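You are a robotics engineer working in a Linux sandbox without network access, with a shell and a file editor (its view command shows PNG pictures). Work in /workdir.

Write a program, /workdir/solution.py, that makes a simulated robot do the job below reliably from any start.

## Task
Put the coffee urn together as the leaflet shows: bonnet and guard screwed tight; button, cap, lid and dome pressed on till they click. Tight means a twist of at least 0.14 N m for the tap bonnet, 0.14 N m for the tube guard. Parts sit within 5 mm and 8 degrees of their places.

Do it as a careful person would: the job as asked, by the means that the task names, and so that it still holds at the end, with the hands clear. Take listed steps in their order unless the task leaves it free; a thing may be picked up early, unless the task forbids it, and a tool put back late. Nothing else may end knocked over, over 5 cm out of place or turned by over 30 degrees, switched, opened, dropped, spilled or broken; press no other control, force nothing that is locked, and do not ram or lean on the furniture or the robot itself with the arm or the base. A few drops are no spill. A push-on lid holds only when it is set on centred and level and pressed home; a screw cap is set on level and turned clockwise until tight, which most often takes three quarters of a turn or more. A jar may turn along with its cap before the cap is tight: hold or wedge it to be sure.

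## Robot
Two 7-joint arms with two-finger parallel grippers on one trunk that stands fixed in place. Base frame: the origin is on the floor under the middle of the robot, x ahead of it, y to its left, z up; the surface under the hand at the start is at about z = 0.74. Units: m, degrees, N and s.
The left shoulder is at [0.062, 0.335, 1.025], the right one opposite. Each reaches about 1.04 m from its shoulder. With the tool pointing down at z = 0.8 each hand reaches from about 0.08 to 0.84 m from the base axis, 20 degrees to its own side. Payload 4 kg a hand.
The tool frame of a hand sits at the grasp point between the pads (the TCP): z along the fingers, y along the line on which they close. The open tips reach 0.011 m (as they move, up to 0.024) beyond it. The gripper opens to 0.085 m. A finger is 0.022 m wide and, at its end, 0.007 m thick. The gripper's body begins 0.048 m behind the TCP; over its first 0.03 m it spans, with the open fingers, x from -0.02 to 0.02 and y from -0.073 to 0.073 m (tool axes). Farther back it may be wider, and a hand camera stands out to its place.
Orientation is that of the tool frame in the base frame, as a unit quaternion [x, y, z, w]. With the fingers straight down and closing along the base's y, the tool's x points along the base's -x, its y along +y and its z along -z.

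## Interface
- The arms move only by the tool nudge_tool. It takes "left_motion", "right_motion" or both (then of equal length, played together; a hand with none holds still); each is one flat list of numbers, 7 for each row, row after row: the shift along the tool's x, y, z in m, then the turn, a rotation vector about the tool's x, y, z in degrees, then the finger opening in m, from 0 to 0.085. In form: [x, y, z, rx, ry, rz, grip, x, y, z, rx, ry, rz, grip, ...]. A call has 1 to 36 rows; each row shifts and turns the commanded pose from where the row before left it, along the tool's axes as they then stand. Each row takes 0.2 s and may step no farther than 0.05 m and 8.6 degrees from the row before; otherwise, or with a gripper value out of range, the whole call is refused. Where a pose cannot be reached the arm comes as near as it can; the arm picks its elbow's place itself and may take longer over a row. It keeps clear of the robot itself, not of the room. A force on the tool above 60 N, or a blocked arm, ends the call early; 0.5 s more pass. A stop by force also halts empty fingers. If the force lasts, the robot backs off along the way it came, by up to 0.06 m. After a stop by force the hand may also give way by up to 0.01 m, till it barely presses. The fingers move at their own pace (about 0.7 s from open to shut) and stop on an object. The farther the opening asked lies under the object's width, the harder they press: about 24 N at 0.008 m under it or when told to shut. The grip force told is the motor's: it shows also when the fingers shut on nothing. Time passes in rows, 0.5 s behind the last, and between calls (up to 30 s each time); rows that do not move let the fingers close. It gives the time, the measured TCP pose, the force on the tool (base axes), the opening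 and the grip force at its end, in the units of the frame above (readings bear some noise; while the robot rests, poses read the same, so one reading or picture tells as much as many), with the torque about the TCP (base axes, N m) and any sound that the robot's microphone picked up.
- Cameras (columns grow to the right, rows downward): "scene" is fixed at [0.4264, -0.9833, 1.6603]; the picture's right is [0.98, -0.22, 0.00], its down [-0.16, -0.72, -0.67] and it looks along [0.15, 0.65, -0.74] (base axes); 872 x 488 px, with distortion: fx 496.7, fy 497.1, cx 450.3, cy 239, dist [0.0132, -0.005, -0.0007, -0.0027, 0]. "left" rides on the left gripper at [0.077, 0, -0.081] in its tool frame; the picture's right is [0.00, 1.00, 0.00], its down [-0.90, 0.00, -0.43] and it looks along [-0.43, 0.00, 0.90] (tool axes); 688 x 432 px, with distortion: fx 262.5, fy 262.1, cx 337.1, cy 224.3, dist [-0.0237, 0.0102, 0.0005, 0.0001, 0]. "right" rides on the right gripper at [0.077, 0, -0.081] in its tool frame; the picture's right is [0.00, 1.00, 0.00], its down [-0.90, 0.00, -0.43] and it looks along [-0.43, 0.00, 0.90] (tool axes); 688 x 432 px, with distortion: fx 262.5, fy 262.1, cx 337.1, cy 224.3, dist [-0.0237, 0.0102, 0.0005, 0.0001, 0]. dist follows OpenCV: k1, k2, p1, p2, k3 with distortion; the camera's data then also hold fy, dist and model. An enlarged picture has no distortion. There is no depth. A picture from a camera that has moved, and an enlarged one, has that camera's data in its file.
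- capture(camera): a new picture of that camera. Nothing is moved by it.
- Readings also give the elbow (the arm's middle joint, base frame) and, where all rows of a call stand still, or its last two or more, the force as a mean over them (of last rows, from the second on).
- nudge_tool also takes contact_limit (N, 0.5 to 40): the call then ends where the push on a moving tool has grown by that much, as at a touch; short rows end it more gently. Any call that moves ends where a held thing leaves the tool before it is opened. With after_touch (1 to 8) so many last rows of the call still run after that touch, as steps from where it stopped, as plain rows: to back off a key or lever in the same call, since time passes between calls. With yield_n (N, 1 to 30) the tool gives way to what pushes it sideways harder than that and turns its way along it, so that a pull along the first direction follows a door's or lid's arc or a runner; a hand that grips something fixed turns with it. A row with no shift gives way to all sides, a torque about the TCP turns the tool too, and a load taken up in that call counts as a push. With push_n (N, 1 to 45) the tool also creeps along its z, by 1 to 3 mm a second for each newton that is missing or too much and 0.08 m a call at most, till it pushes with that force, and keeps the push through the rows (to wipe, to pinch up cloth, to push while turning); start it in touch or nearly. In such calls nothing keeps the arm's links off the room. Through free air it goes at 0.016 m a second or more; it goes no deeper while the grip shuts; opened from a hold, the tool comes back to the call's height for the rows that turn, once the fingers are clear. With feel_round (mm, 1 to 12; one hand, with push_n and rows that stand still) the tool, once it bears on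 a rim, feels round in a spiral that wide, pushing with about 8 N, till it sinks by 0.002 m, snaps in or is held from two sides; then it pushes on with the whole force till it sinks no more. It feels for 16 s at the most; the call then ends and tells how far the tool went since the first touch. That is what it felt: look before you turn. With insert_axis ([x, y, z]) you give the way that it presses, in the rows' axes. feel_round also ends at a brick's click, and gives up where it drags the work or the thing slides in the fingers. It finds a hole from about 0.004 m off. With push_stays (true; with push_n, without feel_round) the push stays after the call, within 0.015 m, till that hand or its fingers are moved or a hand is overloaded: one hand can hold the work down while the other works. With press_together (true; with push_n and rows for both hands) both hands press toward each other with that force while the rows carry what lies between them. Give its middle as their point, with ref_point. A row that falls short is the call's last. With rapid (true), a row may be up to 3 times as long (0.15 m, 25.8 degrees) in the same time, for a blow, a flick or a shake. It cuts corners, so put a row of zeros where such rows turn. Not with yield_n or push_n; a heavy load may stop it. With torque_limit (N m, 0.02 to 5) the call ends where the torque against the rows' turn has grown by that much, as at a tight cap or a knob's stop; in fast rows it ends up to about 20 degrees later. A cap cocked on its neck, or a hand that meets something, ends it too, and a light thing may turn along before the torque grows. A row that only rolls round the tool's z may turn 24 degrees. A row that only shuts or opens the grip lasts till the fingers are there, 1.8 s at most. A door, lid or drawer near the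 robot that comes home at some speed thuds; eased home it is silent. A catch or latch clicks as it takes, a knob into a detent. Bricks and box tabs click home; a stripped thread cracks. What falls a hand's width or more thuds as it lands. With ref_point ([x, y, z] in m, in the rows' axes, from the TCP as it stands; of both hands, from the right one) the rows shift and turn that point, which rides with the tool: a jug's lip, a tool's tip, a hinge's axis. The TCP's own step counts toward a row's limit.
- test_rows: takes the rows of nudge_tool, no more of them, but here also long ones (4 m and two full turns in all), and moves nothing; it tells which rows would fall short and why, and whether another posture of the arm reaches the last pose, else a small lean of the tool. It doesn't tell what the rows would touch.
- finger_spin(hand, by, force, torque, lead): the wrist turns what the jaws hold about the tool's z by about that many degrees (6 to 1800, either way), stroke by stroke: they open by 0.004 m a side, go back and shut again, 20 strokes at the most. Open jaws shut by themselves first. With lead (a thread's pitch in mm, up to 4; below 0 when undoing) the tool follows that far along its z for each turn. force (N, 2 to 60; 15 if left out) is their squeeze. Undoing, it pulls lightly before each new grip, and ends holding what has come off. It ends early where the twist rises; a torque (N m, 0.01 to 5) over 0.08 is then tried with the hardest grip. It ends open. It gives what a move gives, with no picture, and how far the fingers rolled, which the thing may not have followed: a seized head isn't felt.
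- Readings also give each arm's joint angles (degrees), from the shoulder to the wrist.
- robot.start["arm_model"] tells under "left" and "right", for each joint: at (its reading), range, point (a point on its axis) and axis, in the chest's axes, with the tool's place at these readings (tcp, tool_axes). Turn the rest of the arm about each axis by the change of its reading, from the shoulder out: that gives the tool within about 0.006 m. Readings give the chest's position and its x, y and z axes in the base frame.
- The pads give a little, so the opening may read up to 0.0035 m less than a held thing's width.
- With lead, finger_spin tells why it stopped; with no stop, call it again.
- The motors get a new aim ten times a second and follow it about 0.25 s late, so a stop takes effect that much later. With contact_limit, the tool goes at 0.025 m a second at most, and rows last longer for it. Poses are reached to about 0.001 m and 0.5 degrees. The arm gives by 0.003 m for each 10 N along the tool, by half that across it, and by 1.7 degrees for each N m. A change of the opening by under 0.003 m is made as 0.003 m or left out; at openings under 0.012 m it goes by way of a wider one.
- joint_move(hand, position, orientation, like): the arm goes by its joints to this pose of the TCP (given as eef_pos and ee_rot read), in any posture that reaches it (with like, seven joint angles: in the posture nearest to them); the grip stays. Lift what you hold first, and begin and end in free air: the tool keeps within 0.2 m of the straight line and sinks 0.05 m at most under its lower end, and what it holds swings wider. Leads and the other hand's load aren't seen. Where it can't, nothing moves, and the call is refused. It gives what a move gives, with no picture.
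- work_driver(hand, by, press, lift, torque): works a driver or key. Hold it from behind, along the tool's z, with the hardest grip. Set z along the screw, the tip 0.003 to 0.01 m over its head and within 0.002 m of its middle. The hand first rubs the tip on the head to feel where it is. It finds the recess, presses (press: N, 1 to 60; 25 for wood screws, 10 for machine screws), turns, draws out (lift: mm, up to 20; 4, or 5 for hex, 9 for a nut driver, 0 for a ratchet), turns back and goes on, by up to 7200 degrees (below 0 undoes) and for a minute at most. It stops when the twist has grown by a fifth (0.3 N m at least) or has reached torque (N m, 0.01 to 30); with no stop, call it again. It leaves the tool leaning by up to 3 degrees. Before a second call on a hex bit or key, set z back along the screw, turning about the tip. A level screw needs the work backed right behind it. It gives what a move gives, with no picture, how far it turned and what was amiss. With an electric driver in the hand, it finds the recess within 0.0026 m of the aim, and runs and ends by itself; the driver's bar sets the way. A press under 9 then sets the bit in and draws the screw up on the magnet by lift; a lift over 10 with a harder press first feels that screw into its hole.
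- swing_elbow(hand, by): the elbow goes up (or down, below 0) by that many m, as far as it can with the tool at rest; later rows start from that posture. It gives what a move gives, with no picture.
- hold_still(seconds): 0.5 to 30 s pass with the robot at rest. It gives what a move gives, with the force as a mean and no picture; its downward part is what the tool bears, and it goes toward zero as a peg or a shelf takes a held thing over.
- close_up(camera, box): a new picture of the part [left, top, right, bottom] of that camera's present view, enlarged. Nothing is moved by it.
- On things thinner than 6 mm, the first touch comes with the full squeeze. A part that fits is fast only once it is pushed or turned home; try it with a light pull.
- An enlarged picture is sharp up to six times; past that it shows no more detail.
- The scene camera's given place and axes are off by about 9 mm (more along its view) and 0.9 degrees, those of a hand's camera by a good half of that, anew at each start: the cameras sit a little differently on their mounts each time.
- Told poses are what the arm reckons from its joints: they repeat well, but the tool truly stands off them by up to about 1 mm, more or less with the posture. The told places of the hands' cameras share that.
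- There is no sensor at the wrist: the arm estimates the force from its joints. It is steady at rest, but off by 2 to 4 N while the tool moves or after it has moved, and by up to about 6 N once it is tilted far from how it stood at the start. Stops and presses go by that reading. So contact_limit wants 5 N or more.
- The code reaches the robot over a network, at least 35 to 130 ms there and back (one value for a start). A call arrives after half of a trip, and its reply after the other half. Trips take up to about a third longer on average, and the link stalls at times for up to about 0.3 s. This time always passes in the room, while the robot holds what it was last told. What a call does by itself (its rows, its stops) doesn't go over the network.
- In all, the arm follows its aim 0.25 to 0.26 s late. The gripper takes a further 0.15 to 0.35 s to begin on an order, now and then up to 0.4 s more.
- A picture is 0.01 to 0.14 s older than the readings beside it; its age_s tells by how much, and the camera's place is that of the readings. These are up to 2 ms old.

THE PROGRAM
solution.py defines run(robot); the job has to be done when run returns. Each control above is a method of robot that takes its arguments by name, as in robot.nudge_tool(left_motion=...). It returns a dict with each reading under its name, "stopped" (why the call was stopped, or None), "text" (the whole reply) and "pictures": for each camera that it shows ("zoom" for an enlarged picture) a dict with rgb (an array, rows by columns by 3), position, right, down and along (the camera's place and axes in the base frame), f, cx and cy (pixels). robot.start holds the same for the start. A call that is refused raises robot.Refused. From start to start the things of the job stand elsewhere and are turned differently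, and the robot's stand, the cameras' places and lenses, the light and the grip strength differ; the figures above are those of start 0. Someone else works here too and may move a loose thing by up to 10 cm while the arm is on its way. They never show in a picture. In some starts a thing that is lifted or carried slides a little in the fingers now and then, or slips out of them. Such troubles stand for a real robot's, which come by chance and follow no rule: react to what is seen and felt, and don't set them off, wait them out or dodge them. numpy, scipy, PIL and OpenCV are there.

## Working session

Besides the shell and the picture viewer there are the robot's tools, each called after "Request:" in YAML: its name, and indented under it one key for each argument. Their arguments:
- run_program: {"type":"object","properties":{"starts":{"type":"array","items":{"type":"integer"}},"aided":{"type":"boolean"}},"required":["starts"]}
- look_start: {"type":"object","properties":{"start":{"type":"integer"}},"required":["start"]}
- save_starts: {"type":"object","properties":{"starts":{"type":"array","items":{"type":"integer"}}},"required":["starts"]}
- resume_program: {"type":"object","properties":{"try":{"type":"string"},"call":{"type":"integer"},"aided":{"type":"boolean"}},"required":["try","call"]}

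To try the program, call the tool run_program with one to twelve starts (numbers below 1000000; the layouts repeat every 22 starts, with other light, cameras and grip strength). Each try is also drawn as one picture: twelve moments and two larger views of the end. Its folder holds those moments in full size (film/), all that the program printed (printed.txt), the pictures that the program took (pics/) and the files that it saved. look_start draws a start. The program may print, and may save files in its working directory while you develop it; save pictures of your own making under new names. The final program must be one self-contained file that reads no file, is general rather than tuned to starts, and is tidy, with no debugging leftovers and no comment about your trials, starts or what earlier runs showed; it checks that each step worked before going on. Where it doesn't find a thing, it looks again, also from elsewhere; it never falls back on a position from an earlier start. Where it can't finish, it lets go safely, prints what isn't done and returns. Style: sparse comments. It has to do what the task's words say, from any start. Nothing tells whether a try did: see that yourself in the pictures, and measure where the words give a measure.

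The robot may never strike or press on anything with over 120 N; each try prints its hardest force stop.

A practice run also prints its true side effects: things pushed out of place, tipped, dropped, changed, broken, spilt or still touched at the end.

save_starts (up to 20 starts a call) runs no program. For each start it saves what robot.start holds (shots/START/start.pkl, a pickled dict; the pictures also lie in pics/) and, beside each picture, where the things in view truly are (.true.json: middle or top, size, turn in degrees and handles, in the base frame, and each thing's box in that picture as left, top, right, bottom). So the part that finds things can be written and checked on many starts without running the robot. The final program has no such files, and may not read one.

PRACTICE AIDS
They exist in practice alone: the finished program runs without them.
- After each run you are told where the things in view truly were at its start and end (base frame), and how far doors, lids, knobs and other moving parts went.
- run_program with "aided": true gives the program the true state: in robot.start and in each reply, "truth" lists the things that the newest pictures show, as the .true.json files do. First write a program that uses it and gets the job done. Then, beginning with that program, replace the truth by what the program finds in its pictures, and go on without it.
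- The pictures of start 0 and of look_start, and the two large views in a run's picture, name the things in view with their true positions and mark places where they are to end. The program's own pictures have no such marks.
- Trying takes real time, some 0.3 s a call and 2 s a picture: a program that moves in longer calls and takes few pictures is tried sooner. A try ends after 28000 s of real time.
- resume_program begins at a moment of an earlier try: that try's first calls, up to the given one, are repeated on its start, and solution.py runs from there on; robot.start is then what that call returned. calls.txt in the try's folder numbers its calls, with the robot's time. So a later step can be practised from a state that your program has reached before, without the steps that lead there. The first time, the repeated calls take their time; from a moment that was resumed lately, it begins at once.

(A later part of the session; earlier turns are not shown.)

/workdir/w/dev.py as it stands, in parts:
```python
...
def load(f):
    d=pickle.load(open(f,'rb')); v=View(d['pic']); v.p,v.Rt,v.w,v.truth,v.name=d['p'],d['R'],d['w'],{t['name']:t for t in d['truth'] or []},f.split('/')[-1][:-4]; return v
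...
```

```bash
cd /workdir; cat w/dev.py; cat w/cal.py; cat solution.py; cat w/pk.py
```

```text
import sys; sys.path.insert(0,'/workdir/w')
from vis import *
import pickle
def load(f):
    d=pickle.load(open(f,'rb')); v=View(d['pic']); v.p,v.Rt,v.w,v.truth,v.name=d['p'],d['R'],d['w'],{t['name']:t for t in d['truth'] or []},f.split('/')[-1][:-4]; return v
def samples(v,shape,base,R,px=5,ids=False):
    eye=R.T@(v.eye-base); o=shape.outline(eye,px*np.linalg.norm(eye-UP*shape.height/2)/v.f,ids)
    P,T=o[:2]
    uv=v.project(base+P@R.T); t=unit(v.project(base+(P+T*1e-4)@R.T)-uv); n=t[:,::-1]*[1,-1]; k=v.inside(uv)
    return (P[k],uv[k],n[k])+((o[2][k],) if ids else ())
def draw(v,items,scale=2,crop=True,win=2):
    im=cv2.resize(cv2.cvtColor(v.rgb,cv2.COLOR_RGB2BGR),None,fx=scale,fy=scale,interpolation=cv2.INTER_CUBIC); al=[]
    for shape,base,R in items:
        P,uv,n=samples(v,shape,base,R)
        if not len(P): continue
        d,w=v.match(uv,n,win); al.append(uv)
        for q,ww in zip(uv,w): cv2.circle(im,tuple(np.round(((q+0.5)*scale-0.5)*16).astype(int)),14,(255,0,255) if ww>0 else (255,255,0),-1,cv2.LINE_AA,4)
    if crop and al:
        al=np.vstack(al)*scale; a=np.maximum(al.min(0)-20,0).astype(int); b=(al.max(0)+20).astype(int); im=im[a[1]:b[1],a[0]:b[0]]
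    return im
def sheet(ims,out,W=1800):
    rows=[];cur=[];w=0
    for i in ims:
        if w+i.shape[1]>W and cur: rows.append(cur);cur=[];w=0
        cur.append(i);w+=i.shape[1]+2
    rows.append(cur)
    o=np.zeros((sum(max(i.shape[0] for i in r)+2 for r in rows),max(sum(i.shape[1]+2 for i in r) for r in rows),3),np.uint8);y=0
    for r in rows:
        x=0
        for i in r: o[y:y+i.shape[0],x:x+i.shape[1]]=i;x+=i.shape[1]+2
        y+=max(i.shape[0] for i in r)+2
    cv2.imwrite(out,o)
def coarse(v,shape,base,R,rad=0.012):
    P,uv,n=samples(v,shape,base,R); dist=np.linalg.norm(base-v.eye); r=int(rad*v.f/dist)
    xx,xy,yy=(v.gx**2).sum(2),(v.gx*v.gy).sum(2),(v.gy**2).sum(2); tr=xx+yy+2
    A=cv2.GaussianBlur((xx-yy)/tr,(0,0),1.5);B=cv2.GaussianBlur(2*xy/tr,(0,0),1.5)
    g=np.stack(np.meshgrid(np.arange(-r,r+1,max(1,r//40)),np.arange(-r,r+1,max(1,r//40))),-1).reshape(-1,2)
    q=(uv[None]+g[:,None]).astype(np.float32)
    sc=(cv2.remap(A,q,None,1)*(n[:,0]**2-n[:,1]**2)+cv2.remap(B,q,None,1)*2*n[:,0]*n[:,1]).mean(1)
    c=base+R@UP*shape.height/2; z=((c-v.eye)@v.R)[2]
    return v.R[:,:2]@g[sc.argmax()]*z/v.f, sc.max()
from dev import *
from shapes import PROF
D='../runs/007_start4/'
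SH={n:Shape(p) for n,p in PROF.items()}
def bundle(views,names,T,quiet=False,m0=np.zeros(6)):
    B=[np.array(T[n]['centre'][:2]+[0.74]) for n in names]
    x=np.r_[m0,0,np.zeros(2*len(names))]; sig=np.r_[[.005]*3,[.01]*3,0.002,[.01]*(2*len(names))]
    base=lambda x,i:B[i]+[x[7+2*i],x[8+2*i],x[6]]
    for it,win in enumerate((0,6,4,3,2,2)):
        O=[]
        for v in views:
            v.mount(x[:6])
            for i,n in enumerate(names):
                c=v.project(base(x,i))
                if not v.inside(c,25) or (v.f<300 and c[1]>260): continue
                sh=coarse(v,SH[n],base(x,i),np.eye(3))[0] if win==0 else 0
                P,uv,nn=samples(v,SH[n],base(x,i)+sh,np.eye(3),px=3 if v.f<300 else 6); d,w=v.match(uv,nn,win or 3); O.append((v,i,P,uv+nn*d[:,None],nn,w))
        def res(x,raw=False):
            out=[x/sig*0.3]
            for v,i,P,e,nn,w in O:
                v.mount(x[:6]); q=((v.project(base(x,i)+P)-e)*nn).sum(1)*np.linalg.norm(B[i]-v.eye)/v.f*1000
                out.append(w*q/np.sqrt(1+np.abs(q)/0.3)/np.sqrt(len(q)))
            return np.concatenate(out)
        x=least_squares(res,x,x_scale=sig,max_nfev=10).x
    print('mount',x[:3]*1000,np.degrees(x[3:6]),'dz',x[6]*1000,'xy',x[7:]*1000)
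    if not quiet:
        for v,i,P,e,nn,w in O:
            v.mount(x[:6]); q=((v.project(base(x,i)+P)-e)*nn).sum(1); s=np.linalg.lstsq(nn*w[:,None],q*w,rcond=None)[0]
            if i==0: print(v.name,names[i],'px',s.round(2),'mm',(s*np.linalg.norm(B[i]-v.eye)/v.f*1000).round(2))
    return x[:6]
if __name__=='__main__':
    W=[load(D+'c%d.pkl'%i) for i in range(9)]; Z=[load(D+'cz%d.pkl'%i) for i in range(9)]; T=W[0].truth
    N=['guard cap','tap button','spacer sleeve','tap bonnet']
    m=bundle(W+Z,N,T); np.save('m4.npy',m)
    bundle(W,N,T,1); bundle(Z,N[:1],T,1); bundle(W[:5],N,T,1); bundle(W[5:],N,T,1); bundle([W[i] for i in (1,3,6,2)],N,T,1)
    ims=[]
    for n,yaw in (('handx',0),('handy',90),('handy2',-90),('handy3',-90)):
        v=load(D+n+'.pkl'); X,Zz=np.meshgrid(np.arange(130,-130,-0.6),np.arange(260,-40,-0.6))
        P=np.stack([0.42+X/1000,X*0-0.2,0.95+Zz/1000],-1); im=cv2.remap(cv2.cvtColor(v.rgb,4),v.project(P).astype(np.float32),None,2)
        im=(255*(im/255.)**0.6).astype(np.uint8)
        for k in range(-120,130,20): cv2.line(im,(int((130-k)/.6),0),(int((130-k)/.6),999),(0,0,255) if k else (255,0,0),1); cv2.putText(im,str(k),(int((130-k)/.6),10),0,.3,(0,0,0))
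        for k in range(-20,260,20): cv2.line(im,(0,int((260-k)/.6)),(999,int((260-k)/.6)),(0,0,255) if k else (255,0,0),1); cv2.putText(im,str(k),(0,int((260-k)/.6)),0,.35,(0,0,0))
        ims.append(im)
    sheet(ims,'m1.png')
import time, pickle
import numpy as np, cv2
from scipy.spatial.transform import Rotation as Rot
np.set_printoptions(precision=4, suppress=True, linewidth=160)
def frame(yaw,tilt=0):
    """yaw: azimuth of the camera side; tilt>0: fingers lean toward the camera side (camera on top)"""
    return Rot.from_euler('ZY',[yaw,-tilt],degrees=True).as_matrix()@np.diag([1.,-1,-1])
CAM=np.array([0.077,0,-0.081])
class Arm:
    def __init__(s,robot,side):
        s.r=robot; s.side=side; s.read(robot.start); s.g=0.085
        s.S=np.array([0.062,0.335 if side=='left' else -0.335,1.025])
        yaw=np.degrees(np.arctan2(-s.R[0,1]*-1,s.R[1,1]*-1))
        tilt=np.degrees(np.arcsin(s.R[2,0]))
        az=s.az(s.p); q7=s.q[6]
        rel=az+(q7 if side=="right" else -q7); s.yaw=rel+(yaw-rel+180)%360-180; s.tilt=tilt
    def az(s,p): return np.degrees(np.arctan2(p[1]-s.S[1],p[0]-s.S[0]))
    def read(s,r):
        s.last=r
        s.p=np.array(r[s.side+'_eef_pos']); s.R=Rot.from_quat(r[s.side+'_ee_rot']).as_matrix()
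        s.q=np.array(r[s.side+'_joint angles']); s.F=np.array(r[s.side+'_wrist_force']); s.w=r[s.side+'_gripper_width']; s.T=np.array(r[s.side+'_torque'])
    def go(s,p=None,yaw=None,tilt=None,step=0.045,ang=8,**kw):
        p=s.p if p is None else np.array(p,float); yaw=s.yaw if yaw is None else yaw; tilt=s.tilt if tilt is None else tilt
        n=int(max(1,np.ceil(np.linalg.norm(p-s.p)/step),np.ceil(np.hypot(yaw-s.yaw,tilt-s.tilt)/(ang-0.5))))
        rows=[];pc,Rc=s.p,s.R
        for i in range(1,n+1):
            pn=s.p+(p-s.p)*i/n; Rn=frame(s.yaw+(yaw-s.yaw)*i/n,s.tilt+(tilt-s.tilt)*i/n)
            rows+=list(Rc.T@(pn-pc))+list(Rot.from_matrix(Rc.T@Rn).as_rotvec(degrees=True))+[s.g]; pc,Rc=pn,Rn
        rows=[float(x) for x in rows]
        for i in range(0,len(rows),252):
            r=s.r.nudge_tool(**{s.side+'_motion':rows[i:i+252]},**kw); s.read(r)
            if r['stopped']: break
        y=np.degrees(np.arctan2(s.R[0,1],-s.R[1,1])); s.yaw=yaw+(y-yaw+180)%360-180; s.tilt=np.degrees(np.arctan2(s.R[2,0],-s.R[2,2]))
        s.notes(r)
        return r
    def notes(s,r):
        for l in r['text'].split('\n'):
            if not l.startswith(('left_','right_','chest','clock')) and 'joints allow' not in l: print('   NOTE',l.replace('; the commanded pose now lies on the row\'s line, as far along as the tool got',''))
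    def grip(s,g):
        s.g=g
        r=s.r.nudge_tool(**{s.side+'_motion':[0,0,0,0,0,0,g]}); s.read(r); s.notes(r); return r
    def snap(s,name,target=None,half=0.03):
        if target is None: r=s.r.capture(camera=s.side); pic=r['pictures'][s.side]
        else:
            R=s.R; c=s.p+R@CAM; d=R.T@(np.array(target)-c)
            x,y,z=d[1],-0.9026*d[0]-0.4305*d[2],-0.4305*d[0]+0.9026*d[2]
            k=s.r.start['pictures'][s.side]
            u,v=k['cx']+k['f']*x/z,k['cy']+k['f']*y/z; h=min(216,max(36,k['f']*half/z)); u=np.clip(u,h*688/432,688-h*688/432); v=np.clip(v,h,432-h)
            r=s.r.close_up(camera=s.side,box=[max(0,u-h*688/432),max(0,v-h),min(688,u+h*688/432),min(432,v+h)]); pic=r['pictures']['zoom']
        pickle.dump(dict(pic=pic,p=s.p,R=s.R,w=s.w,truth=r.get('truth')),open(name+'.pkl','wb'))
        return r
    def look(s,target,dist,yaw,tilt=0,off=0):
        R=frame(yaw,tilt)
        a=np.radians(25.5+off)
        c=np.array(target)-R@np.array([-np.sin(a),0,np.cos(a)])*dist
        return s.go(c-R@CAM,yaw,tilt)
def run(robot):
    A=Arm(robot,'right'); A.g=0.024
    def st(tag):
        tr=[(t['centre'][2],t['yaw']) for t in A.last.get('truth',[]) if t['name'] in('tap bonnet','urn body')]
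        print('%s yaw %.0f bottom %.1f'%(tag,A.yaw,(A.p[2]-0.0235-0.003-0.74)*1000),A.p[:2],'F',A.F,'T',A.T,'w',A.w,tr)
    st('start'); p=A.p.copy(); hit=0
    for s in range(9):
        for i in range(3):
            A.go([p[0],p[1],A.p[2]],yaw=A.yaw-40,ang=8,torque_limit=0.2+0.1*hit,push_n=4); st('turn')
            if A.last['stopped']: hit+=1
            if hit>3: break
        A.grip(0.042); st('open'); 
        if hit>3: break
        A.go([p[0],p[1],A.p[2]],yaw=90); A.grip(0.024); st('shut')
    A.go(A.p+[0,0,0.06]); A.snap('end',[p[0],p[1],0.85],0.03)
import sys,pickle,cv2,numpy as np
def mont(files,out,cols=3,scale=1):
    ims=[]
    for f in files:
        im=cv2.cvtColor(pickle.load(open(f,'rb'))['pic']['rgb'],cv2.COLOR_RGB2BGR) if f.endswith('pkl') else cv2.imread(f)
        im=cv2.resize(im,None,fx=scale,fy=scale,interpolation=cv2.INTER_AREA) if scale!=1 else im.copy()
        cv2.putText(im,f.split('/')[-1][:-4],(4,14),0,0.5,(0,255,255),1); ims.append(im)
    H=max(i.shape[0] for i in ims);W=max(i.shape[1] for i in ims)
    rows=(len(ims)+cols-1)//cols; o=np.zeros((rows*H,cols*W,3),np.uint8)
    for k,i in enumerate(ims): o[k//cols*H:k//cols*H+i.shape[0],k%cols*W:k%cols*W+i.shape[1]]=i
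    cv2.imwrite(out,o)
if __name__=='__main__': mont(sys.argv[4:],sys.argv[1],int(sys.argv[2]),float(sys.argv[3]))
```

View /workdir/start0/pics/000_scene.png

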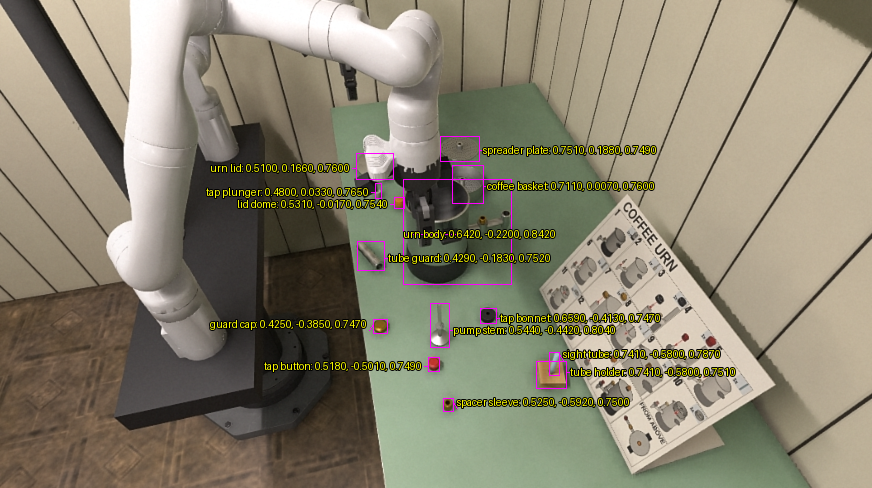

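View /workdir/w/leaf.png

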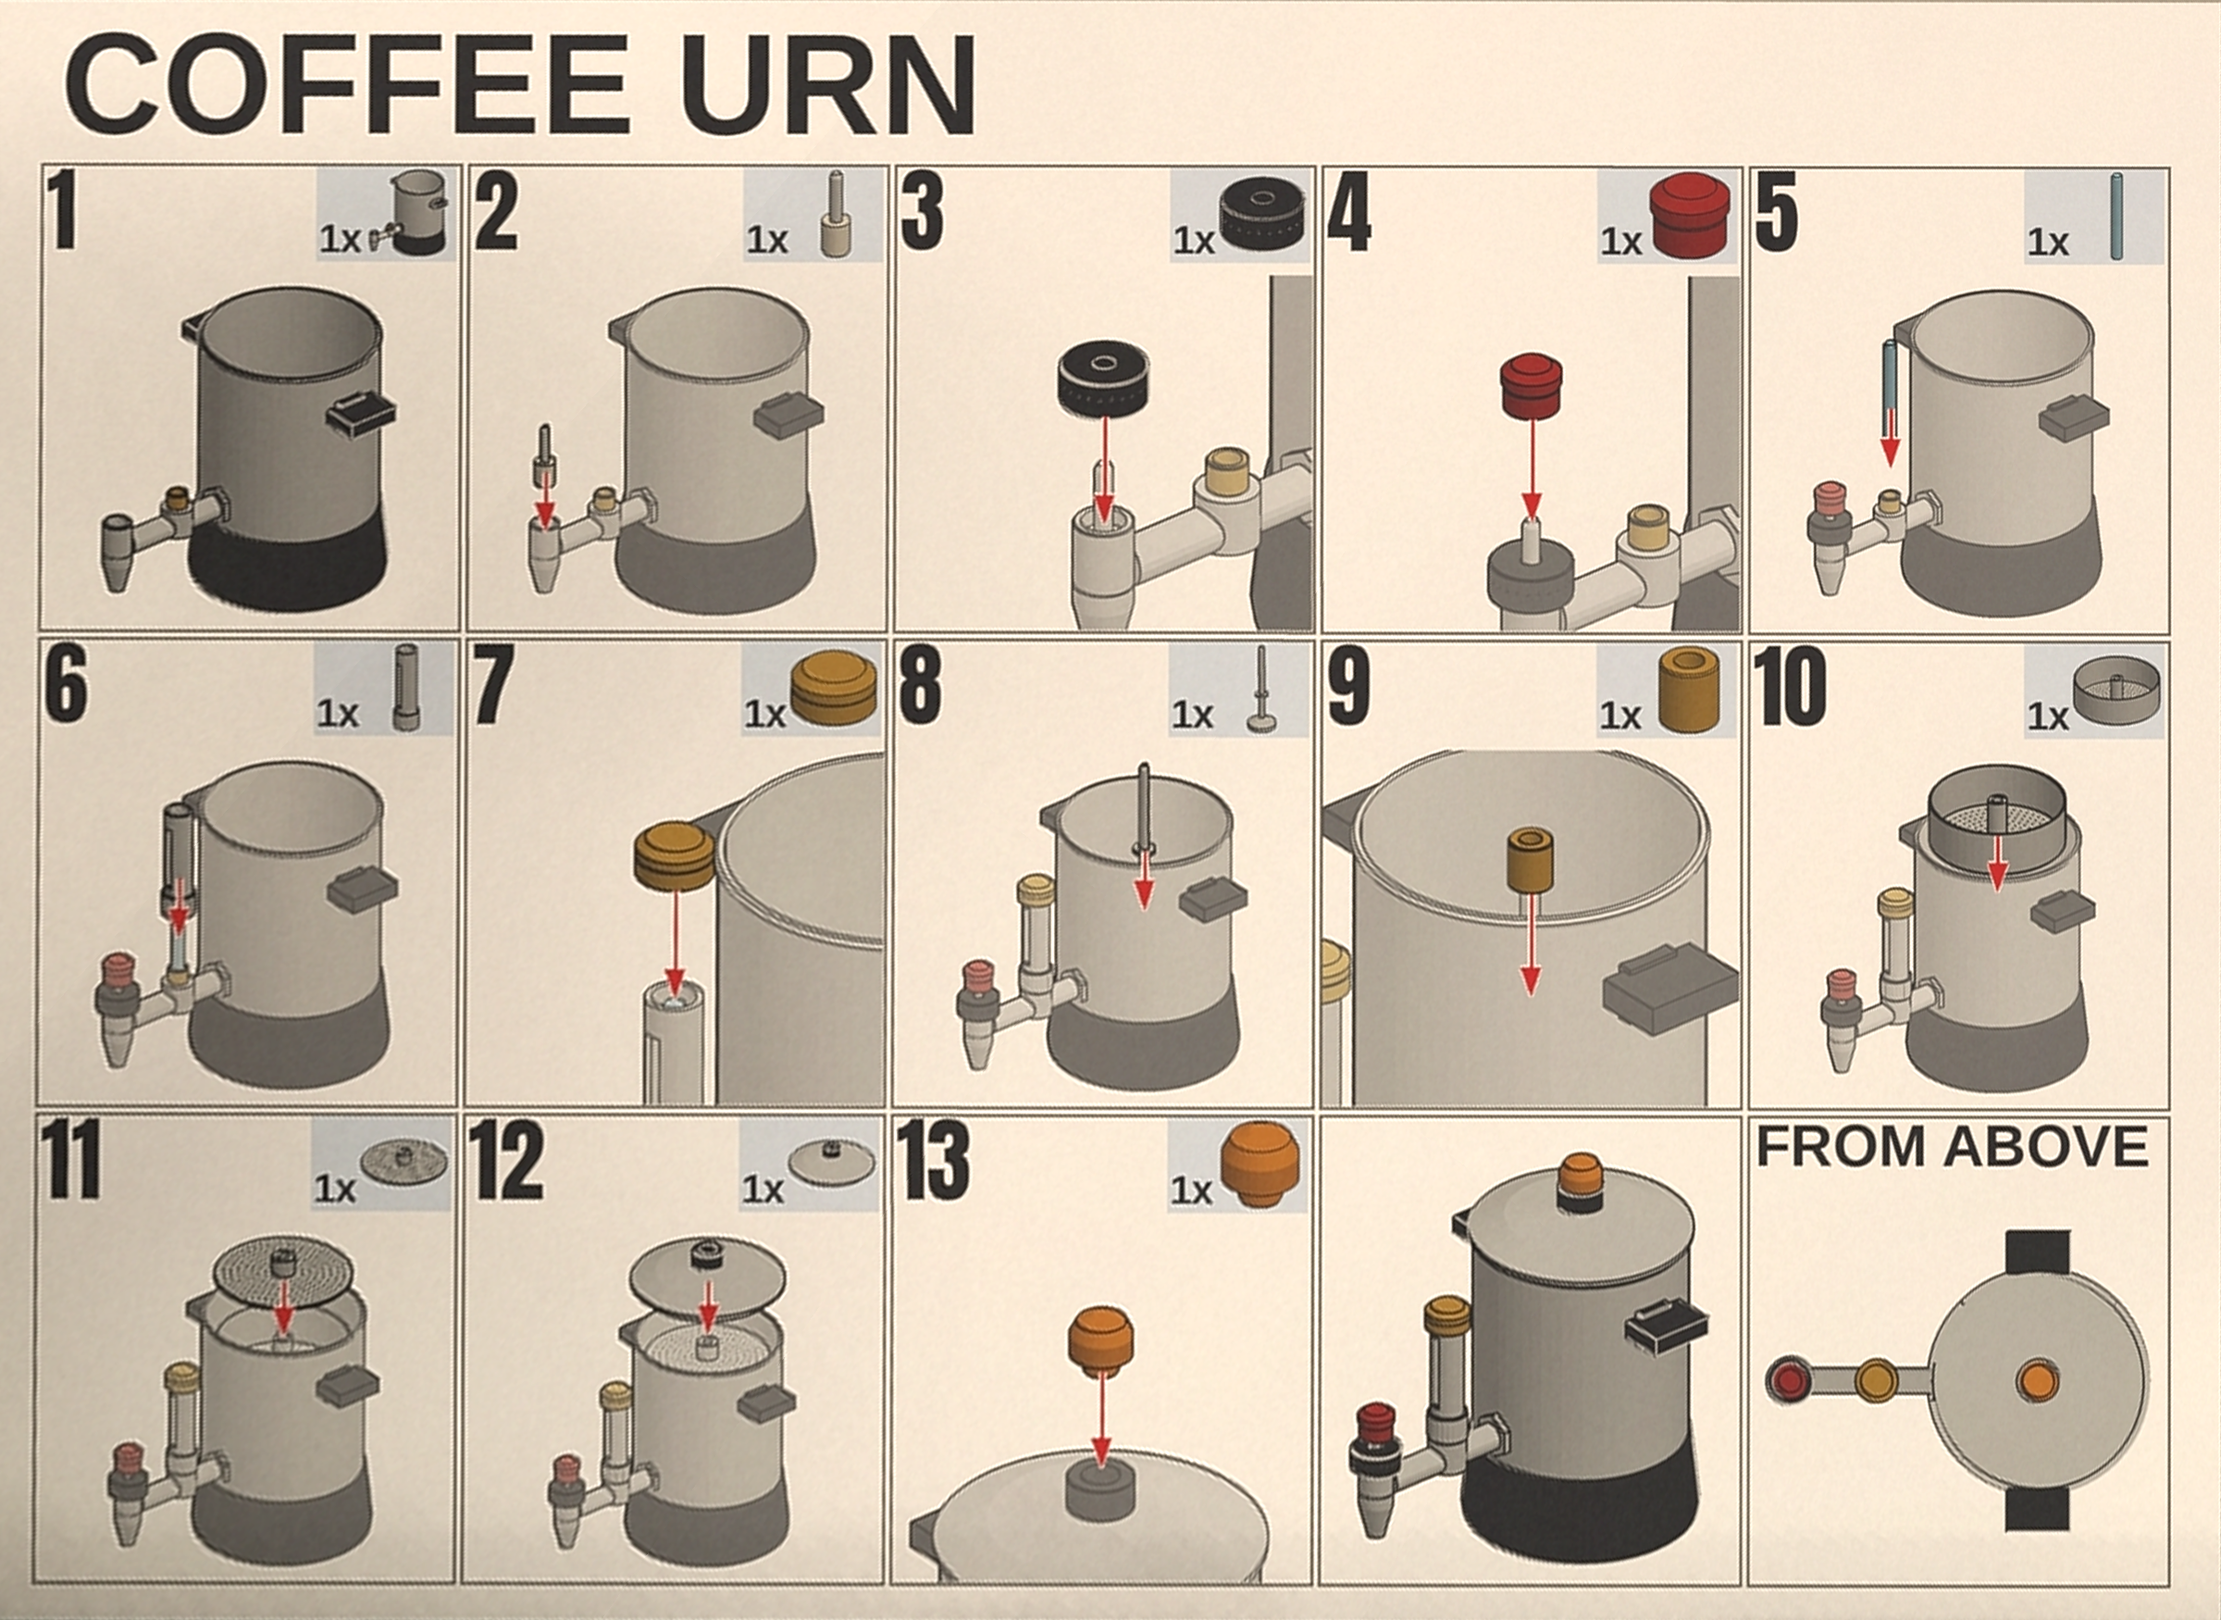

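```bash
cd /workdir; ls runs runs/009_start4 shots/4 shots/4/pics; cat runs/009_start4/printed.txt | cut -c1-200; python3 -c "
import pickle
d=pickle.load(open('shots/4/start.pkl','rb'))
print(d.keys())
import pprint; pprint.pprint(d['arm_model'],width=200,compact=True)
"; cat shots/4/pics/000_scene.true.json | head -c 3500
```

```text
runs:
002_start0
003_start0
004_start4
005_start4
006_start4
007_start4
008_start4
009_start4

runs/009_start4:
calls.txt
film
film.png
printed.txt
solution.py

shots/4:
pics
start.pkl

shots/4/pics:
000_left.json
000_left.png
000_left.true.json
000_right.json
000_right.png
000_right.true.json
000_scene.json
000_scene.png
000_scene.true.json
start yaw 90 bottom 102.2 [ 0.4602 -0.0514] F [-0.2  0.3  1.2] T [-0.13 -0.14 -0.09] w 0.0327 [(0.842, -90.0), (0.85, -96.0)]
turn yaw 50 bottom 99.5 [ 0.4603 -0.0516] F [ 1.  -0.8  3.1] T [ 0.07  0.12 -0.01] w 0.0327 [(0.842, -90.0), (0.847, -136.0)]
turn yaw 10 bottom 99.3 [ 0.4605 -0.052 ] F [ 1.8 -1.1  1.1] T [ 0.22  0.02 -0.09] w 0.0327 [(0.842, -90.0), (0.847, -176.0)]
turn yaw -30 bottom 99.2 [ 0.4605 -0.0522] F [ 1.5 -2.6  1.9] T [-0.34 -0.08  0.  ] w 0.0327 [(0.842, -90.0), (0.847, 144.0)]
open yaw -30 bottom 98.2 [ 0.4601 -0.0509] F [ 2.1 -0.7  2.5] T [ 0.07  0.14 -0.08] w 0.0422 [(0.842, -90.0), (0.847, 143.0)]
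shut yaw 90 bottom 98.8 [ 0.4602 -0.0512] F [ 0.7 -1.6  0.5] T [ 0.15 -0.13 -0.05] w 0.0327 [(0.842, -90.0), (0.847, 143.0)]
turn yaw 50 bottom 98.6 [ 0.4607 -0.0513] F [1.4 0.1 4.2] T [-0.13  0.04  0.01] w 0.0327 [(0.842, -90.0), (0.847, 103.0)]
turn yaw 10 bottom 98.1 [ 0.4609 -0.0515] F [ 3.9 -1.6  3.4] T [ 0.    0.12 -0.02] w 0.0327 [(0.842, -90.0), (0.846, 63.0)]
turn yaw -30 bottom 97.1 [ 0.46   -0.0515] F [ 3.5 -1.   3.7] T [-0.07 -0.15 -0.14] w 0.0327 [(0.842, -90.0), (0.845, 23.0)]
open yaw -30 bottom 96.2 [ 0.4589 -0.0514] F [0.9 0.3 1.4] T [ 0.    0.   -0.07] w 0.0419 [(0.842, -90.0), (0.846, 23.0)]
shut yaw 90 bottom 96.1 [ 0.46   -0.0508] F [-0.8  1.   1.9] T [-0.13  0.19 -0.08] w 0.0327 [(0.842, -90.0), (0.846, 23.0)]
turn yaw 50 bottom 95.9 [ 0.4603 -0.0511] F [-2.4 -1.5  1.5] T [ 0.39 -0.14 -0.12] w 0.0327 [(0.842, -90.0), (0.846, -17.0)]
turn yaw 10 bottom 95.7 [ 0.4603 -0.0516] F [-0.9  0.7  0.8] T [0.07 0.21 0.02] w 0.0327 [(0.842, -90.0), (0.846, -57.0)]
turn yaw -30 bottom 95.5 [ 0.4603 -0.0518] F [-3.4 -0.1  4.3] T [ 0.31 -0.32  0.13] w 0.0327 [(0.842, -90.0), (0.846, -97.0)]
open yaw -30 bottom 95.6 [ 0.4604 -0.0519] F [ 0.1 -0.2  1.7] T [ 0.04 -0.22  0.06] w 0.0422 [(0.842, -90.0), (0.846, -97.0)]
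shut yaw 90 bottom 94.0 [ 0.4602 -0.0518] F [-2.5  0.3  2.6] T [ 0.23  0.1  -0.07] w 0.0327 [(0.842, -90.0), (0.846, -98.0)]
   NOTE stopped in row 6 (right hand): the torque grew by the amount asked; the commanded pose is now the measured one
turn yaw 58 bottom 93.8 [ 0.4602 -0.0518] F [-1.4 -0.1  0.8] T [ 0.16 -0.02  0.1 ] w 0.0327 [(0.842, -90.0), (0.846, -130.0)]
turn yaw 18 bottom 93.6 [ 0.4599 -0.0516] F [ 0.3 -0.4  2.5] T [ 0.3   0.17 -0.05] w 0.0327 [(0.842, -90.0), (0.846, -170.0)]
turn yaw -22 bottom 93.5 [ 0.4596 -0.0513] F [-0.7 -0.6  5.5] T [ 0.34  0.04 -0.14] w 0.0327 [(0.842, -90.0), (0.845, 150.0)]
open yaw -22 bottom 92.3 [ 0.4607 -0.0514] F [ 0.8 -0.6  1.4] T [ 0.   -0.07 -0.12] w 0.0422 [(0.842, -90.0), (0.845, 150.0)]
shut yaw 90 bottom 92.6 [ 0.4599 -0.0512] F [ 0.4 -0.2  0.7] T [ 0.01  0.12 -0.11] w 0.0327 [(0.842, -90.0), (0.845, 150.0)]
turn yaw 50 bottom 92.4 [ 0.46   -0.0512] F [-2.1 -0.6  2.9] T [ 0.1  -0.15 -0.03] w 0.0327 [(0.842, -90.0), (0.845, 110.0)]
turn yaw 10 bottom 92.2 [ 0.4601 -0.0512] F [-1.2 -1.5  4.3] T [0.43 0.08 0.04] w 0.0327 [(0.842, -90.0), (0.845, 70.0)]
turn yaw -30 bottom 92.1 [ 0.4604 -0.0515] F [0.  2.1 1.6] T [-0.35  0.26  0.03] w 0.0327 [(0.843, -90.0), (0.845, 30.0)]
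open yaw -30 bottom 92.0 [ 0.4613 -0.0521] F [2.1 1.  1. ] T [-0.16  0.11 -0.06] w 0.0419 [(0.842, -90.0), (0.845, 30.0)]
shut yaw 90 bottom 91.5 [ 0.4599 -0.0505] F [ 2.4 -0.9  1.9] T [ 0.14 -0.07 -0.12] w 0.0327 [(0.842, -90.0), (0.845, 30.0)]
turn yaw 50 bottom 91.4 [ 0.4603 -0.0514] F [1.6 0.2 3. ] T [-0.02 -0.15 -0.01] w 0.0327 [(0.842, -90.0), (0.845, -10.0)]
turn yaw 10 bottom 91.2 [ 0.4605 -0.0519] F [ 3.4 -0.2  4.5] T [-0.22 -0.27 -0.06] w 0.0327 [(0.842, -90.0), (0.845, -50.0)]
turn yaw -30 bottom 90.4 [ 0.4597 -0.0513] F [ 4.  -2.4  2.4] T [ 0.01 -0.32  0.  ] w 0.0327 [(0.842, -90.0), (0.844, -90.0)]
open yaw -30 bottom 89.6 [ 0.4595 -0.051 ] F [0.5 0.1 2.9] T [ 0.05 -0.3  -0.01] w 0.0416 [(0.842, -90.0), (0.844, -90.0)]
shut yaw 90 bottom 90.3 [ 0.4594 -0.0505] F [ 2.  -0.9  2.7] T [ 0.18  0.25 -0.11] w 0.0327 [(0.842, -90.0), (0.844, -90.0)]
turn yaw 50 bottom 90.1 [ 0.4595 -0.0506] F [-1.8  1.4  1.5] T [ 0.08 -0.05 -0.06] w 0.0327 [(0.842, -90.0), (0.844, -130.0)]
turn yaw 10 bottom 89.8 [ 0.4594 -0.0511] F [-3.7  1.7  2.5] T [-0.12 -0.08 -0.05] w 0.0327 [(0.842, -90.0), (0.844, -170.0)]
turn yaw -30 bottom 89.4 [ 0.4593 -0.052 ] F [-3.1  0.9  5. ] T [ 0.15  0.21 -0.13] w 0.0327 [(0.842, -90.0), (0.844, 150.0)]
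open yaw -30 bottom 89.4 [ 0.4594 -0.052 ] F [ 1.3 -0.2  1.8] T [ 0.01  0.   -0.14] w 0.0422 [(0.842, -90.0), (0.844, 150.0)]
shut yaw 90 bottom 89.3 [ 0.4592 -0.0523] F [-4.8  0.6  3.4] T [ 0.    0.17 -0.03] w 0.0327 [(0.842, -90.0), (0.844, 150.0)]
turn yaw 50 bottom 88.9 [ 0.4592 -0.0512] F [-6.3 -1.5  3.7] T [-0.02  0.17  0.07] w 0.0327 [(0.842, -90.0), (0.844, 110.0)]
turn yaw 10 bottom 88.7 [ 0.4594 -0.0502] F [-5.9  0.4  2.3] T [0.13 0.39 0.07] w 0.0327 [(0.843, -90.0), (0.844, 70.0)]
turn yaw -29 bottom 88.6 [ 0.4596 -0.0508] F [-8.   0.5  5.9] T [ 0.04  0.19 -0.16] w 0.0327 [(0.842, -90.0), (0.843, 30.0)]
open yaw -29 bottom 88.6 [ 0.4595 -0.0508] F [ 0.3 -0.6  2.5] T [ 0.15  0.01 -0.16] w 0.0416 [(0.842, -90.0), (0.843, 30.0)]
shut yaw 89 bottom 88.8 [ 0.4596 -0.0529] F [-10.9   0.    6.3] T [ 0.06 -0.07 -0.08] w 0.0327 [(0.842, -88.0), (0.844, 64.0)]
turn yaw 49 bottom 88.7 [ 0.4633 -0.0531] F [-6.3 -3.   4.8] T [ 0.16  0.08 -0.01] w 0.0327 [(0.842, -88.0), (0.843, 24.0)]
turn yaw 9 bottom 88.4 [ 0.464  -0.0516] F [-0.8 -2.2  1.2] T [-0.13 -0.04 -0.08] w 0.0327 [(0.842, -90.0), (0.843, -17.0)]
turn yaw -31 bottom 87.8 [ 0.4609 -0.0495] F [ 3.1 -1.5  2.9] T [ 0.04 -0.32  0.06] w 0.0327 [(0.842, -92.0), (0.842, -57.0)]
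open yaw -31 bottom 86.5 [ 0.4601 -0.0499] F [ 1.1 -0.4  1.9] T [ 0.1  -0.02  0.14] w 0.0422 [(0.842, -92.0), (0.843, -57.0)]
shut yaw 90 bottom 87.4 [ 0.4582 -0.0511] F [-2.2  0.3  4.7] T [-0.07  0.08 -0.06] w 0.0327 [(0.842, -92.0), (0.843, -57.0)]
Traceback (most recent call last):
  File "solution.py", line 71, in run
    A.go(A.p+[0,0,0.06]); A.snap('end',[p[0],p[1],0.85],0.03)
                          ~~~~~~^^^^^^^^^^^^^^^^^^^^^^^^^^^^^
  File "solution.py", line 47, in snap
    k=s.r.start['pictures'][s.side]
      ~~~~~~~~~~~~~~~~~~~~~^^^^^^^^
KeyError: 'right'
dict_keys(['stopped', 'text', 'clock', 'left_eef_pos', 'left_ee_rot', 'left_wrist_force', 'left_torque', 'left_gripper_width', 'left_finger_force', 'left_joint angles', 'left_elbow', 'right_eef_pos', 'right_ee_rot', 'right_wrist_force', 'right_torque', 'right_gripper_width', 'right_finger_force', 'right_joint angles', 'right_elbow', 'chest position', 'chest axes', 'pictures', 'arm_model'])
{'left': {'at': [21.6, 23.69, -18.52, 73.52, 7.36, 83.83, 140.53],
          'axis': [[0.0, 0.0, -1.0], [0.3681, 0.9298, 0.0], [0.3735, -0.1479, 0.9158], [0.6195, 0.7746, -0.1276], [0.768, -0.6317, -0.1055], [0.6352, 0.7724, -0.0001], [0.0014, -0.0013, -1.0]],
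          'point': [[0.06, 0.33, -0.1284], [0.062, 0.335, 0.0], [0.1429, 0.3098, 0.1927], [0.2175, 0.2738, 0.3861], [0.3737, 0.1372, 0.365], [0.4549, 0.0701, 0.3538], [0.4551, 0.0698, 0.1863]],
          'range': [[-175.0, 175.0], [-126.0, 126.0], [-175.0, 175.0], [2.0, 145.0], [-175.0, 175.0], [-117.0, 117.0], [-175.0, 175.0]],
          'slides': [False, False, False, False, False, False, False],
          'tcp': [0.4553, 0.0696, 0.0443],
          'tool_axes': [[-1.0, -0.0006, -0.0014], [-0.0006, 1.0, -0.0013], [0.0014, -0.0013, -1.0]]},
 'right': {'at': [-44.01, 31.95, -79.62, 89.51, 31.44, 84.98, 143.05],
           'axis': [[0.0, 0.0, 1.0], [0.6948, 0.7192, 0.0], [-0.3806, 0.3677, -0.8485], [-0.475, 0.7095, 0.5206], [-0.7966, -0.598, 0.0881], [-0.6003, 0.7998, 0.0012], [0.0011, -0.0006, 1.0]],
           'point': [[0.06, -0.33, -0.1284], [0.0563, -0.3339, 0.0], [0.1319, -0.4158, 0.1785], [0.209, -0.4886, 0.3603], [0.372, -0.3595, 0.3453], [0.4563, -0.296, 0.3359], [0.456, -0.2957, 0.1685]],
           'range': [[-175.0, 175.0], [-126.0, 126.0], [-175.0, 175.0], [2.0, 145.0], [-175.0, 175.0], [-117.0, 117.0], [-175.0, 175.0]],
           'slides': [False, False, False, False, False, False, False],
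           'tcp': [0.4558, -0.2956, 0.0264],
           'tool_axes': [[-1.0, 0.0011, 0.0011], [0.0011, 1.0, 0.0006], [-0.0011, 0.0006, -1.0]]}}
{"time_s": 0.0, "things": [{"name": "urn body", "centre": [0.58, -0.05, 0.842], "size": [0.204, 0.26, 0.205], "yaw": -90.0, "tilt": 0, "foot_top_z": [0.74, 0.945], "box": [415, 166, 469, 271]}, {"name": "tap plunger", "centre": [0.389, 0.062, 0.765], "size": [0.016, 0.016, 0.05], "yaw": -100.0, "tilt": 0, "foot_top_z": [0.74, 0.79]}, {"name": "sight tube", "centre": [0.668, -0.364, 0.787], "size": [0.01, 0.01, 0.085], "yaw": -68.0, "tilt": 0, "foot_top_z": [0.745, 0.83], "box": [511, 325, 519, 345]}, {"name": "pump stem", "centre": [0.565, -0.242, 0.804], "size": [0.04, 0.04, 0.128], "yaw": 37.0, "tilt": 0, "foot_top_z": [0.74, 0.868], "box": [437, 289, 454, 328]}, {"name": "spacer sleeve", "centre": [0.461, -0.388, 0.75], "size": [0.018, 0.017, 0.02], "yaw": 93.0, "tilt": 0, "foot_top_z": [0.74, 0.76], "box": [425, 388, 434, 400]}, {"name": "coffee basket", "centre": [0.738, 0.172, 0.76], "size": [0.117, 0.116, 0.04], "yaw": 107.0, "tilt": 0, "foot_top_z": [0.74, 0.78], "box": [427, 145, 460, 174]}, {"name": "spreader plate", "centre": [0.63, 0.359, 0.749], "size": [0.119, 0.116, 0.019], "yaw": 82.0, "tilt": 0, "foot_top_z": [0.74, 0.759]}, {"name": "tap bonnet", "centre": [0.672, -0.258, 0.747], "size": [0.033, 0.033, 0.015], "yaw": -95.0, "tilt": 0, "foot_top_z": [0.74, 0.755], "box": [484, 299, 499, 314]}, {"name": "tap button", "centre": [0.455, -0.207, 0.749], "size": [0.024, 0.024, 0.019], "yaw": 115.0, "tilt": 0, "foot_top_z": [0.74, 0.759], "box": [388, 318, 399, 330]}, {"name": "tube guard", "centre": [0.54, -0.488, 0.752], "size": [0.026, 0.026, 0.088], "yaw": -64.0, "tilt": 92, "foot_top_z": [0.738, 0.767], "box": [465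, 401, 507, 439]}, {"name": "guard cap", "centre": [0.542, -0.355, 0.747], "size": [0.03, 0.03, 0.015], "yaw": -140.0, "tilt": 0, "foot_top_z": [0.74, 0.755], "box": [451, 357, 465, 373]}, {"name": "urn lid", "centre": [0.472, 0.292, 0.76], "size": [0.146, 0.146, 0.04], "yaw": 177.0, "tilt": 0, "foot_top_z": [0.74, 0.78], "box": [299, 149, 351, 190]}, {"name": "lid dome", "centre": [0.387, -0.094, 0.754], "size": [0.028, 0.028, 0.028], "yaw": -17.0, "tilt": 0, "foot_top_z": [0.74, 0.768], "box": [340, 287, 353, 300]}, {"name": "tube holder", "centre": [0.668, -0.364, 0.751], "size": [0.05, 0.05, 0.022], "yaw": -68.0, "tilt": 0, "foot_top_z": [0.74, 0.762], "box": [497, 328, 530, 361]}]}
```

```bash
cd /workdir; cat > w/lay.py <<'E'
import json,glob,numpy as np
def layout(k):
    T={}
    for c in('scene','left','right'):
        for t in json.load(open(f'/workdir/shots/{k}/pics/000_{c}.true.json'))['things']: T[t['name']]=t
    return T
if __name__=='__main__':
  S={'L':np.array([.062,.335]),'R':np.array([.062,-.335])}
  for k in range(20):
    T=layout(k); u=T['urn body']; a=np.radians(u['yaw']-90); e=np.array([np.cos(a),np.sin(a)]); c=np.array(u['centre'][:2])-0.053*e
    f=lambda p:'%.2f/%.2f'%tuple(np.linalg.norm(p-s) for s in S.values())
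    far=[(n.split()[-1],round(min(np.linalg.norm(np.array(t['centre'][:2])-s) for s in S.values()),2)) for n,t in T.items()]
    g=T.get('tube guard')
    print(k,len(T),'urn',c.round(2),'az %4.0f'%((u['yaw']-90+180)%360-180),'axis',f(c),'sock',f(c+.112*e),'tap',f(c+.172*e),[x for x in far if x[1]>0.7],'guard',g and (g['centre'][:2],g['yaw']))
E
python3 w/lay.py
```

```text
0 14 urn [ 0.59 -0.23] az    6 axis 0.77/0.54 sock 0.84/0.65 tap 0.88/0.71 [('tube', np.float64(0.72)), ('basket', np.float64(0.73)), ('holder', np.float64(0.72))] guard ([0.429, -0.183], 114.0)
1 14 urn [ 0.74 -0.17] az -173 axis 0.84/0.70 sock 0.77/0.59 tap 0.73/0.53 [('plate', np.float64(0.87))] guard ([0.522, 0.04], 176.0)
2 14 urn [ 0.65 -0.08] az -171 axis 0.72/0.64 sock 0.64/0.53 tap 0.61/0.47 [] guard ([0.541, 0.111], 88.0)
3 14 urn [ 0.58 -0.23] az -175 axis 0.77/0.53 sock 0.71/0.42 tap 0.68/0.36 [('plate', np.float64(0.72))] guard ([0.402, -0.441], -111.0)
4 14 urn [ 0.63 -0.05] az -180 axis 0.69/0.64 sock 0.60/0.54 tap 0.55/0.49 [] guard ([0.54, -0.488], -64.0)
5 14 urn [ 0.57 -0.09] az    4 axis 0.66/0.56 sock 0.75/0.67 tap 0.79/0.72 [] guard ([0.646, -0.344], -95.0)
6 13 urn [ 0.67 -0.27] az  174 axis 0.86/0.61 sock 0.77/0.51 tap 0.73/0.45 [] guard ([0.49, -0.677], 124.0)
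7 14 urn [ 0.74 -0.15] az  177 axis 0.84/0.71 sock 0.75/0.60 tap 0.70/0.55 [('basket', np.float64(0.73))] guard ([0.451, -0.503], 20.0)
8 14 urn [ 0.68 -0.09] az  172 axis 0.75/0.66 sock 0.65/0.57 tap 0.60/0.52 [('stem', np.float64(0.72)), ('plate', np.float64(0.74))] guard ([0.712, -0.313], 27.0)
9 14 urn [ 0.63 -0.07] az  179 axis 0.70/0.63 sock 0.61/0.53 tap 0.56/0.48 [] guard ([0.492, -0.477], -56.0)
10 14 urn [ 0.59 -0.06] az    2 axis 0.65/0.59 sock 0.74/0.69 tap 0.79/0.75 [('basket', np.float64(0.81)), ('plate', np.float64(0.72)), ('button', np.float64(0.74))] guard ([0.656, -0.417], 86.0)
11 14 urn [ 0.68 -0.2 ] az -180 axis 0.82/0.64 sock 0.74/0.53 tap 0.70/0.47 [('basket', np.float64(0.79)), ('plate', np.float64(0.71))] guard ([0.597, -0.368], 112.0)
12 14 urn [ 0.71 -0.13] az -176 axis 0.80/0.68 sock 0.71/0.57 tap 0.67/0.52 [('plate', np.float64(0.76))] guard ([0.536, -0.34], 134.0)
13 14 urn [ 0.68 -0.23] az  100 axis 0.83/0.62 sock 0.75/0.63 tap 0.70/0.65 [('basket', np.float64(0.73))] guard ([0.486, -0.4], 18.0)
14 14 urn [ 0.59 -0.29] az   88 axis 0.81/0.53 sock 0.73/0.55 tap 0.70/0.58 [('basket', np.float64(0.79)), ('plate', np.float64(0.78))] guard ([0.596, -0.604], 91.0)
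15 14 urn [ 0.7  -0.15] az  179 axis 0.80/0.66 sock 0.71/0.56 tap 0.67/0.50 [] guard ([0.437, -0.282], 115.0)
16 14 urn [ 0.66 -0.  ] az -179 axis 0.69/0.69 sock 0.60/0.59 tap 0.55/0.54 [('stem', np.float64(0.73)), ('plate', np.float64(0.71))] guard ([0.414, -0.181], 39.0)
17 14 urn [ 0.68 -0.17] az   -6 axis 0.80/0.64 sock 0.90/0.75 tap 0.95/0.81 [('plate', np.float64(0.71))] guard ([0.56, -0.54], -122.0)
18 13 urn [ 0.68 -0.15] az -180 axis 0.79/0.65 sock 0.70/0.54 tap 0.66/0.49 [('basket', np.float64(0.72))] guard ([0.45, -0.514], 153.0)
19 14 urn [ 0.56 -0.15] az   -6 axis 0.69/0.53 sock 0.78/0.64 tap 0.83/0.69 [('plunger', np.float64(0.78)), ('basket', np.float64(0.75)), ('guard', np.float64(0.73))] guard ([0.78, -0.436], 128.0)
```

```bash
cd /workdir; cat > w/plan_view.py <<'E'
import sys; sys.path.insert(0,'/workdir/w')
from lay import *
import cv2
ims=[]
for k in range(20):
    T=layout(k); im=np.full((330,480,3),255,np.uint8); P=lambda p:(int(240-(p[1]+0.13)*380),int(330-(p[0]-0.25)*380))
    for s in ((.062,.335),(.062,-.335)): cv2.circle(im,P(s),int(.72*380),(200,200,200),1)
    for n,t in T.items():
        c=np.array(t['centre'][:2])
        if n=='urn body':
            a=np.radians(t['yaw']-90); e=np.array([np.cos(a),np.sin(a)]); c=c-0.053*e; cv2.circle(im,P(c),int(.075*380),(0,0,0),2); cv2.line(im,P(c),P(c+.18*e),(0,0,0),5)
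        elif n=='tube guard':
            a=np.radians(t['yaw']); e=np.array([np.cos(a),np.sin(a)]); cv2.arrowedLine(im,P(c-.044*e),P(c+.044*e),(255,0,0),4,tipLength=.3)
        elif 'leaf' in n or 'card' in n:
            cv2.polylines(im,[np.int32([P(q) for q in cv2.boxPoints(((c[0],c[1]),(t['size'][0],t['size'][1]),t['yaw']))])],True,(0,0,255),1)
        else:
            cv2.circle(im,P(c),max(2,int(t['size'][0]/2*380)),(0,120,0),1); cv2.putText(im,n.split()[-1][:4] if 'spre' not in n else 'spr',(P(c)[0]+4,P(c)[1]-3),0,.33,(0,0,160))
    cv2.putText(im,str(k),(5,20),0,.7,(0,0,0),2); cv2.rectangle(im,(0,0),(479,329),(0,0,0),1); ims.append(im)
cv2.imwrite('w/m1.png',np.vstack([np.hstack(ims[i:i+4]) for i in range(0,20,4)]))
E
python3 w/plan_view.py
```

```text
(no output)
```

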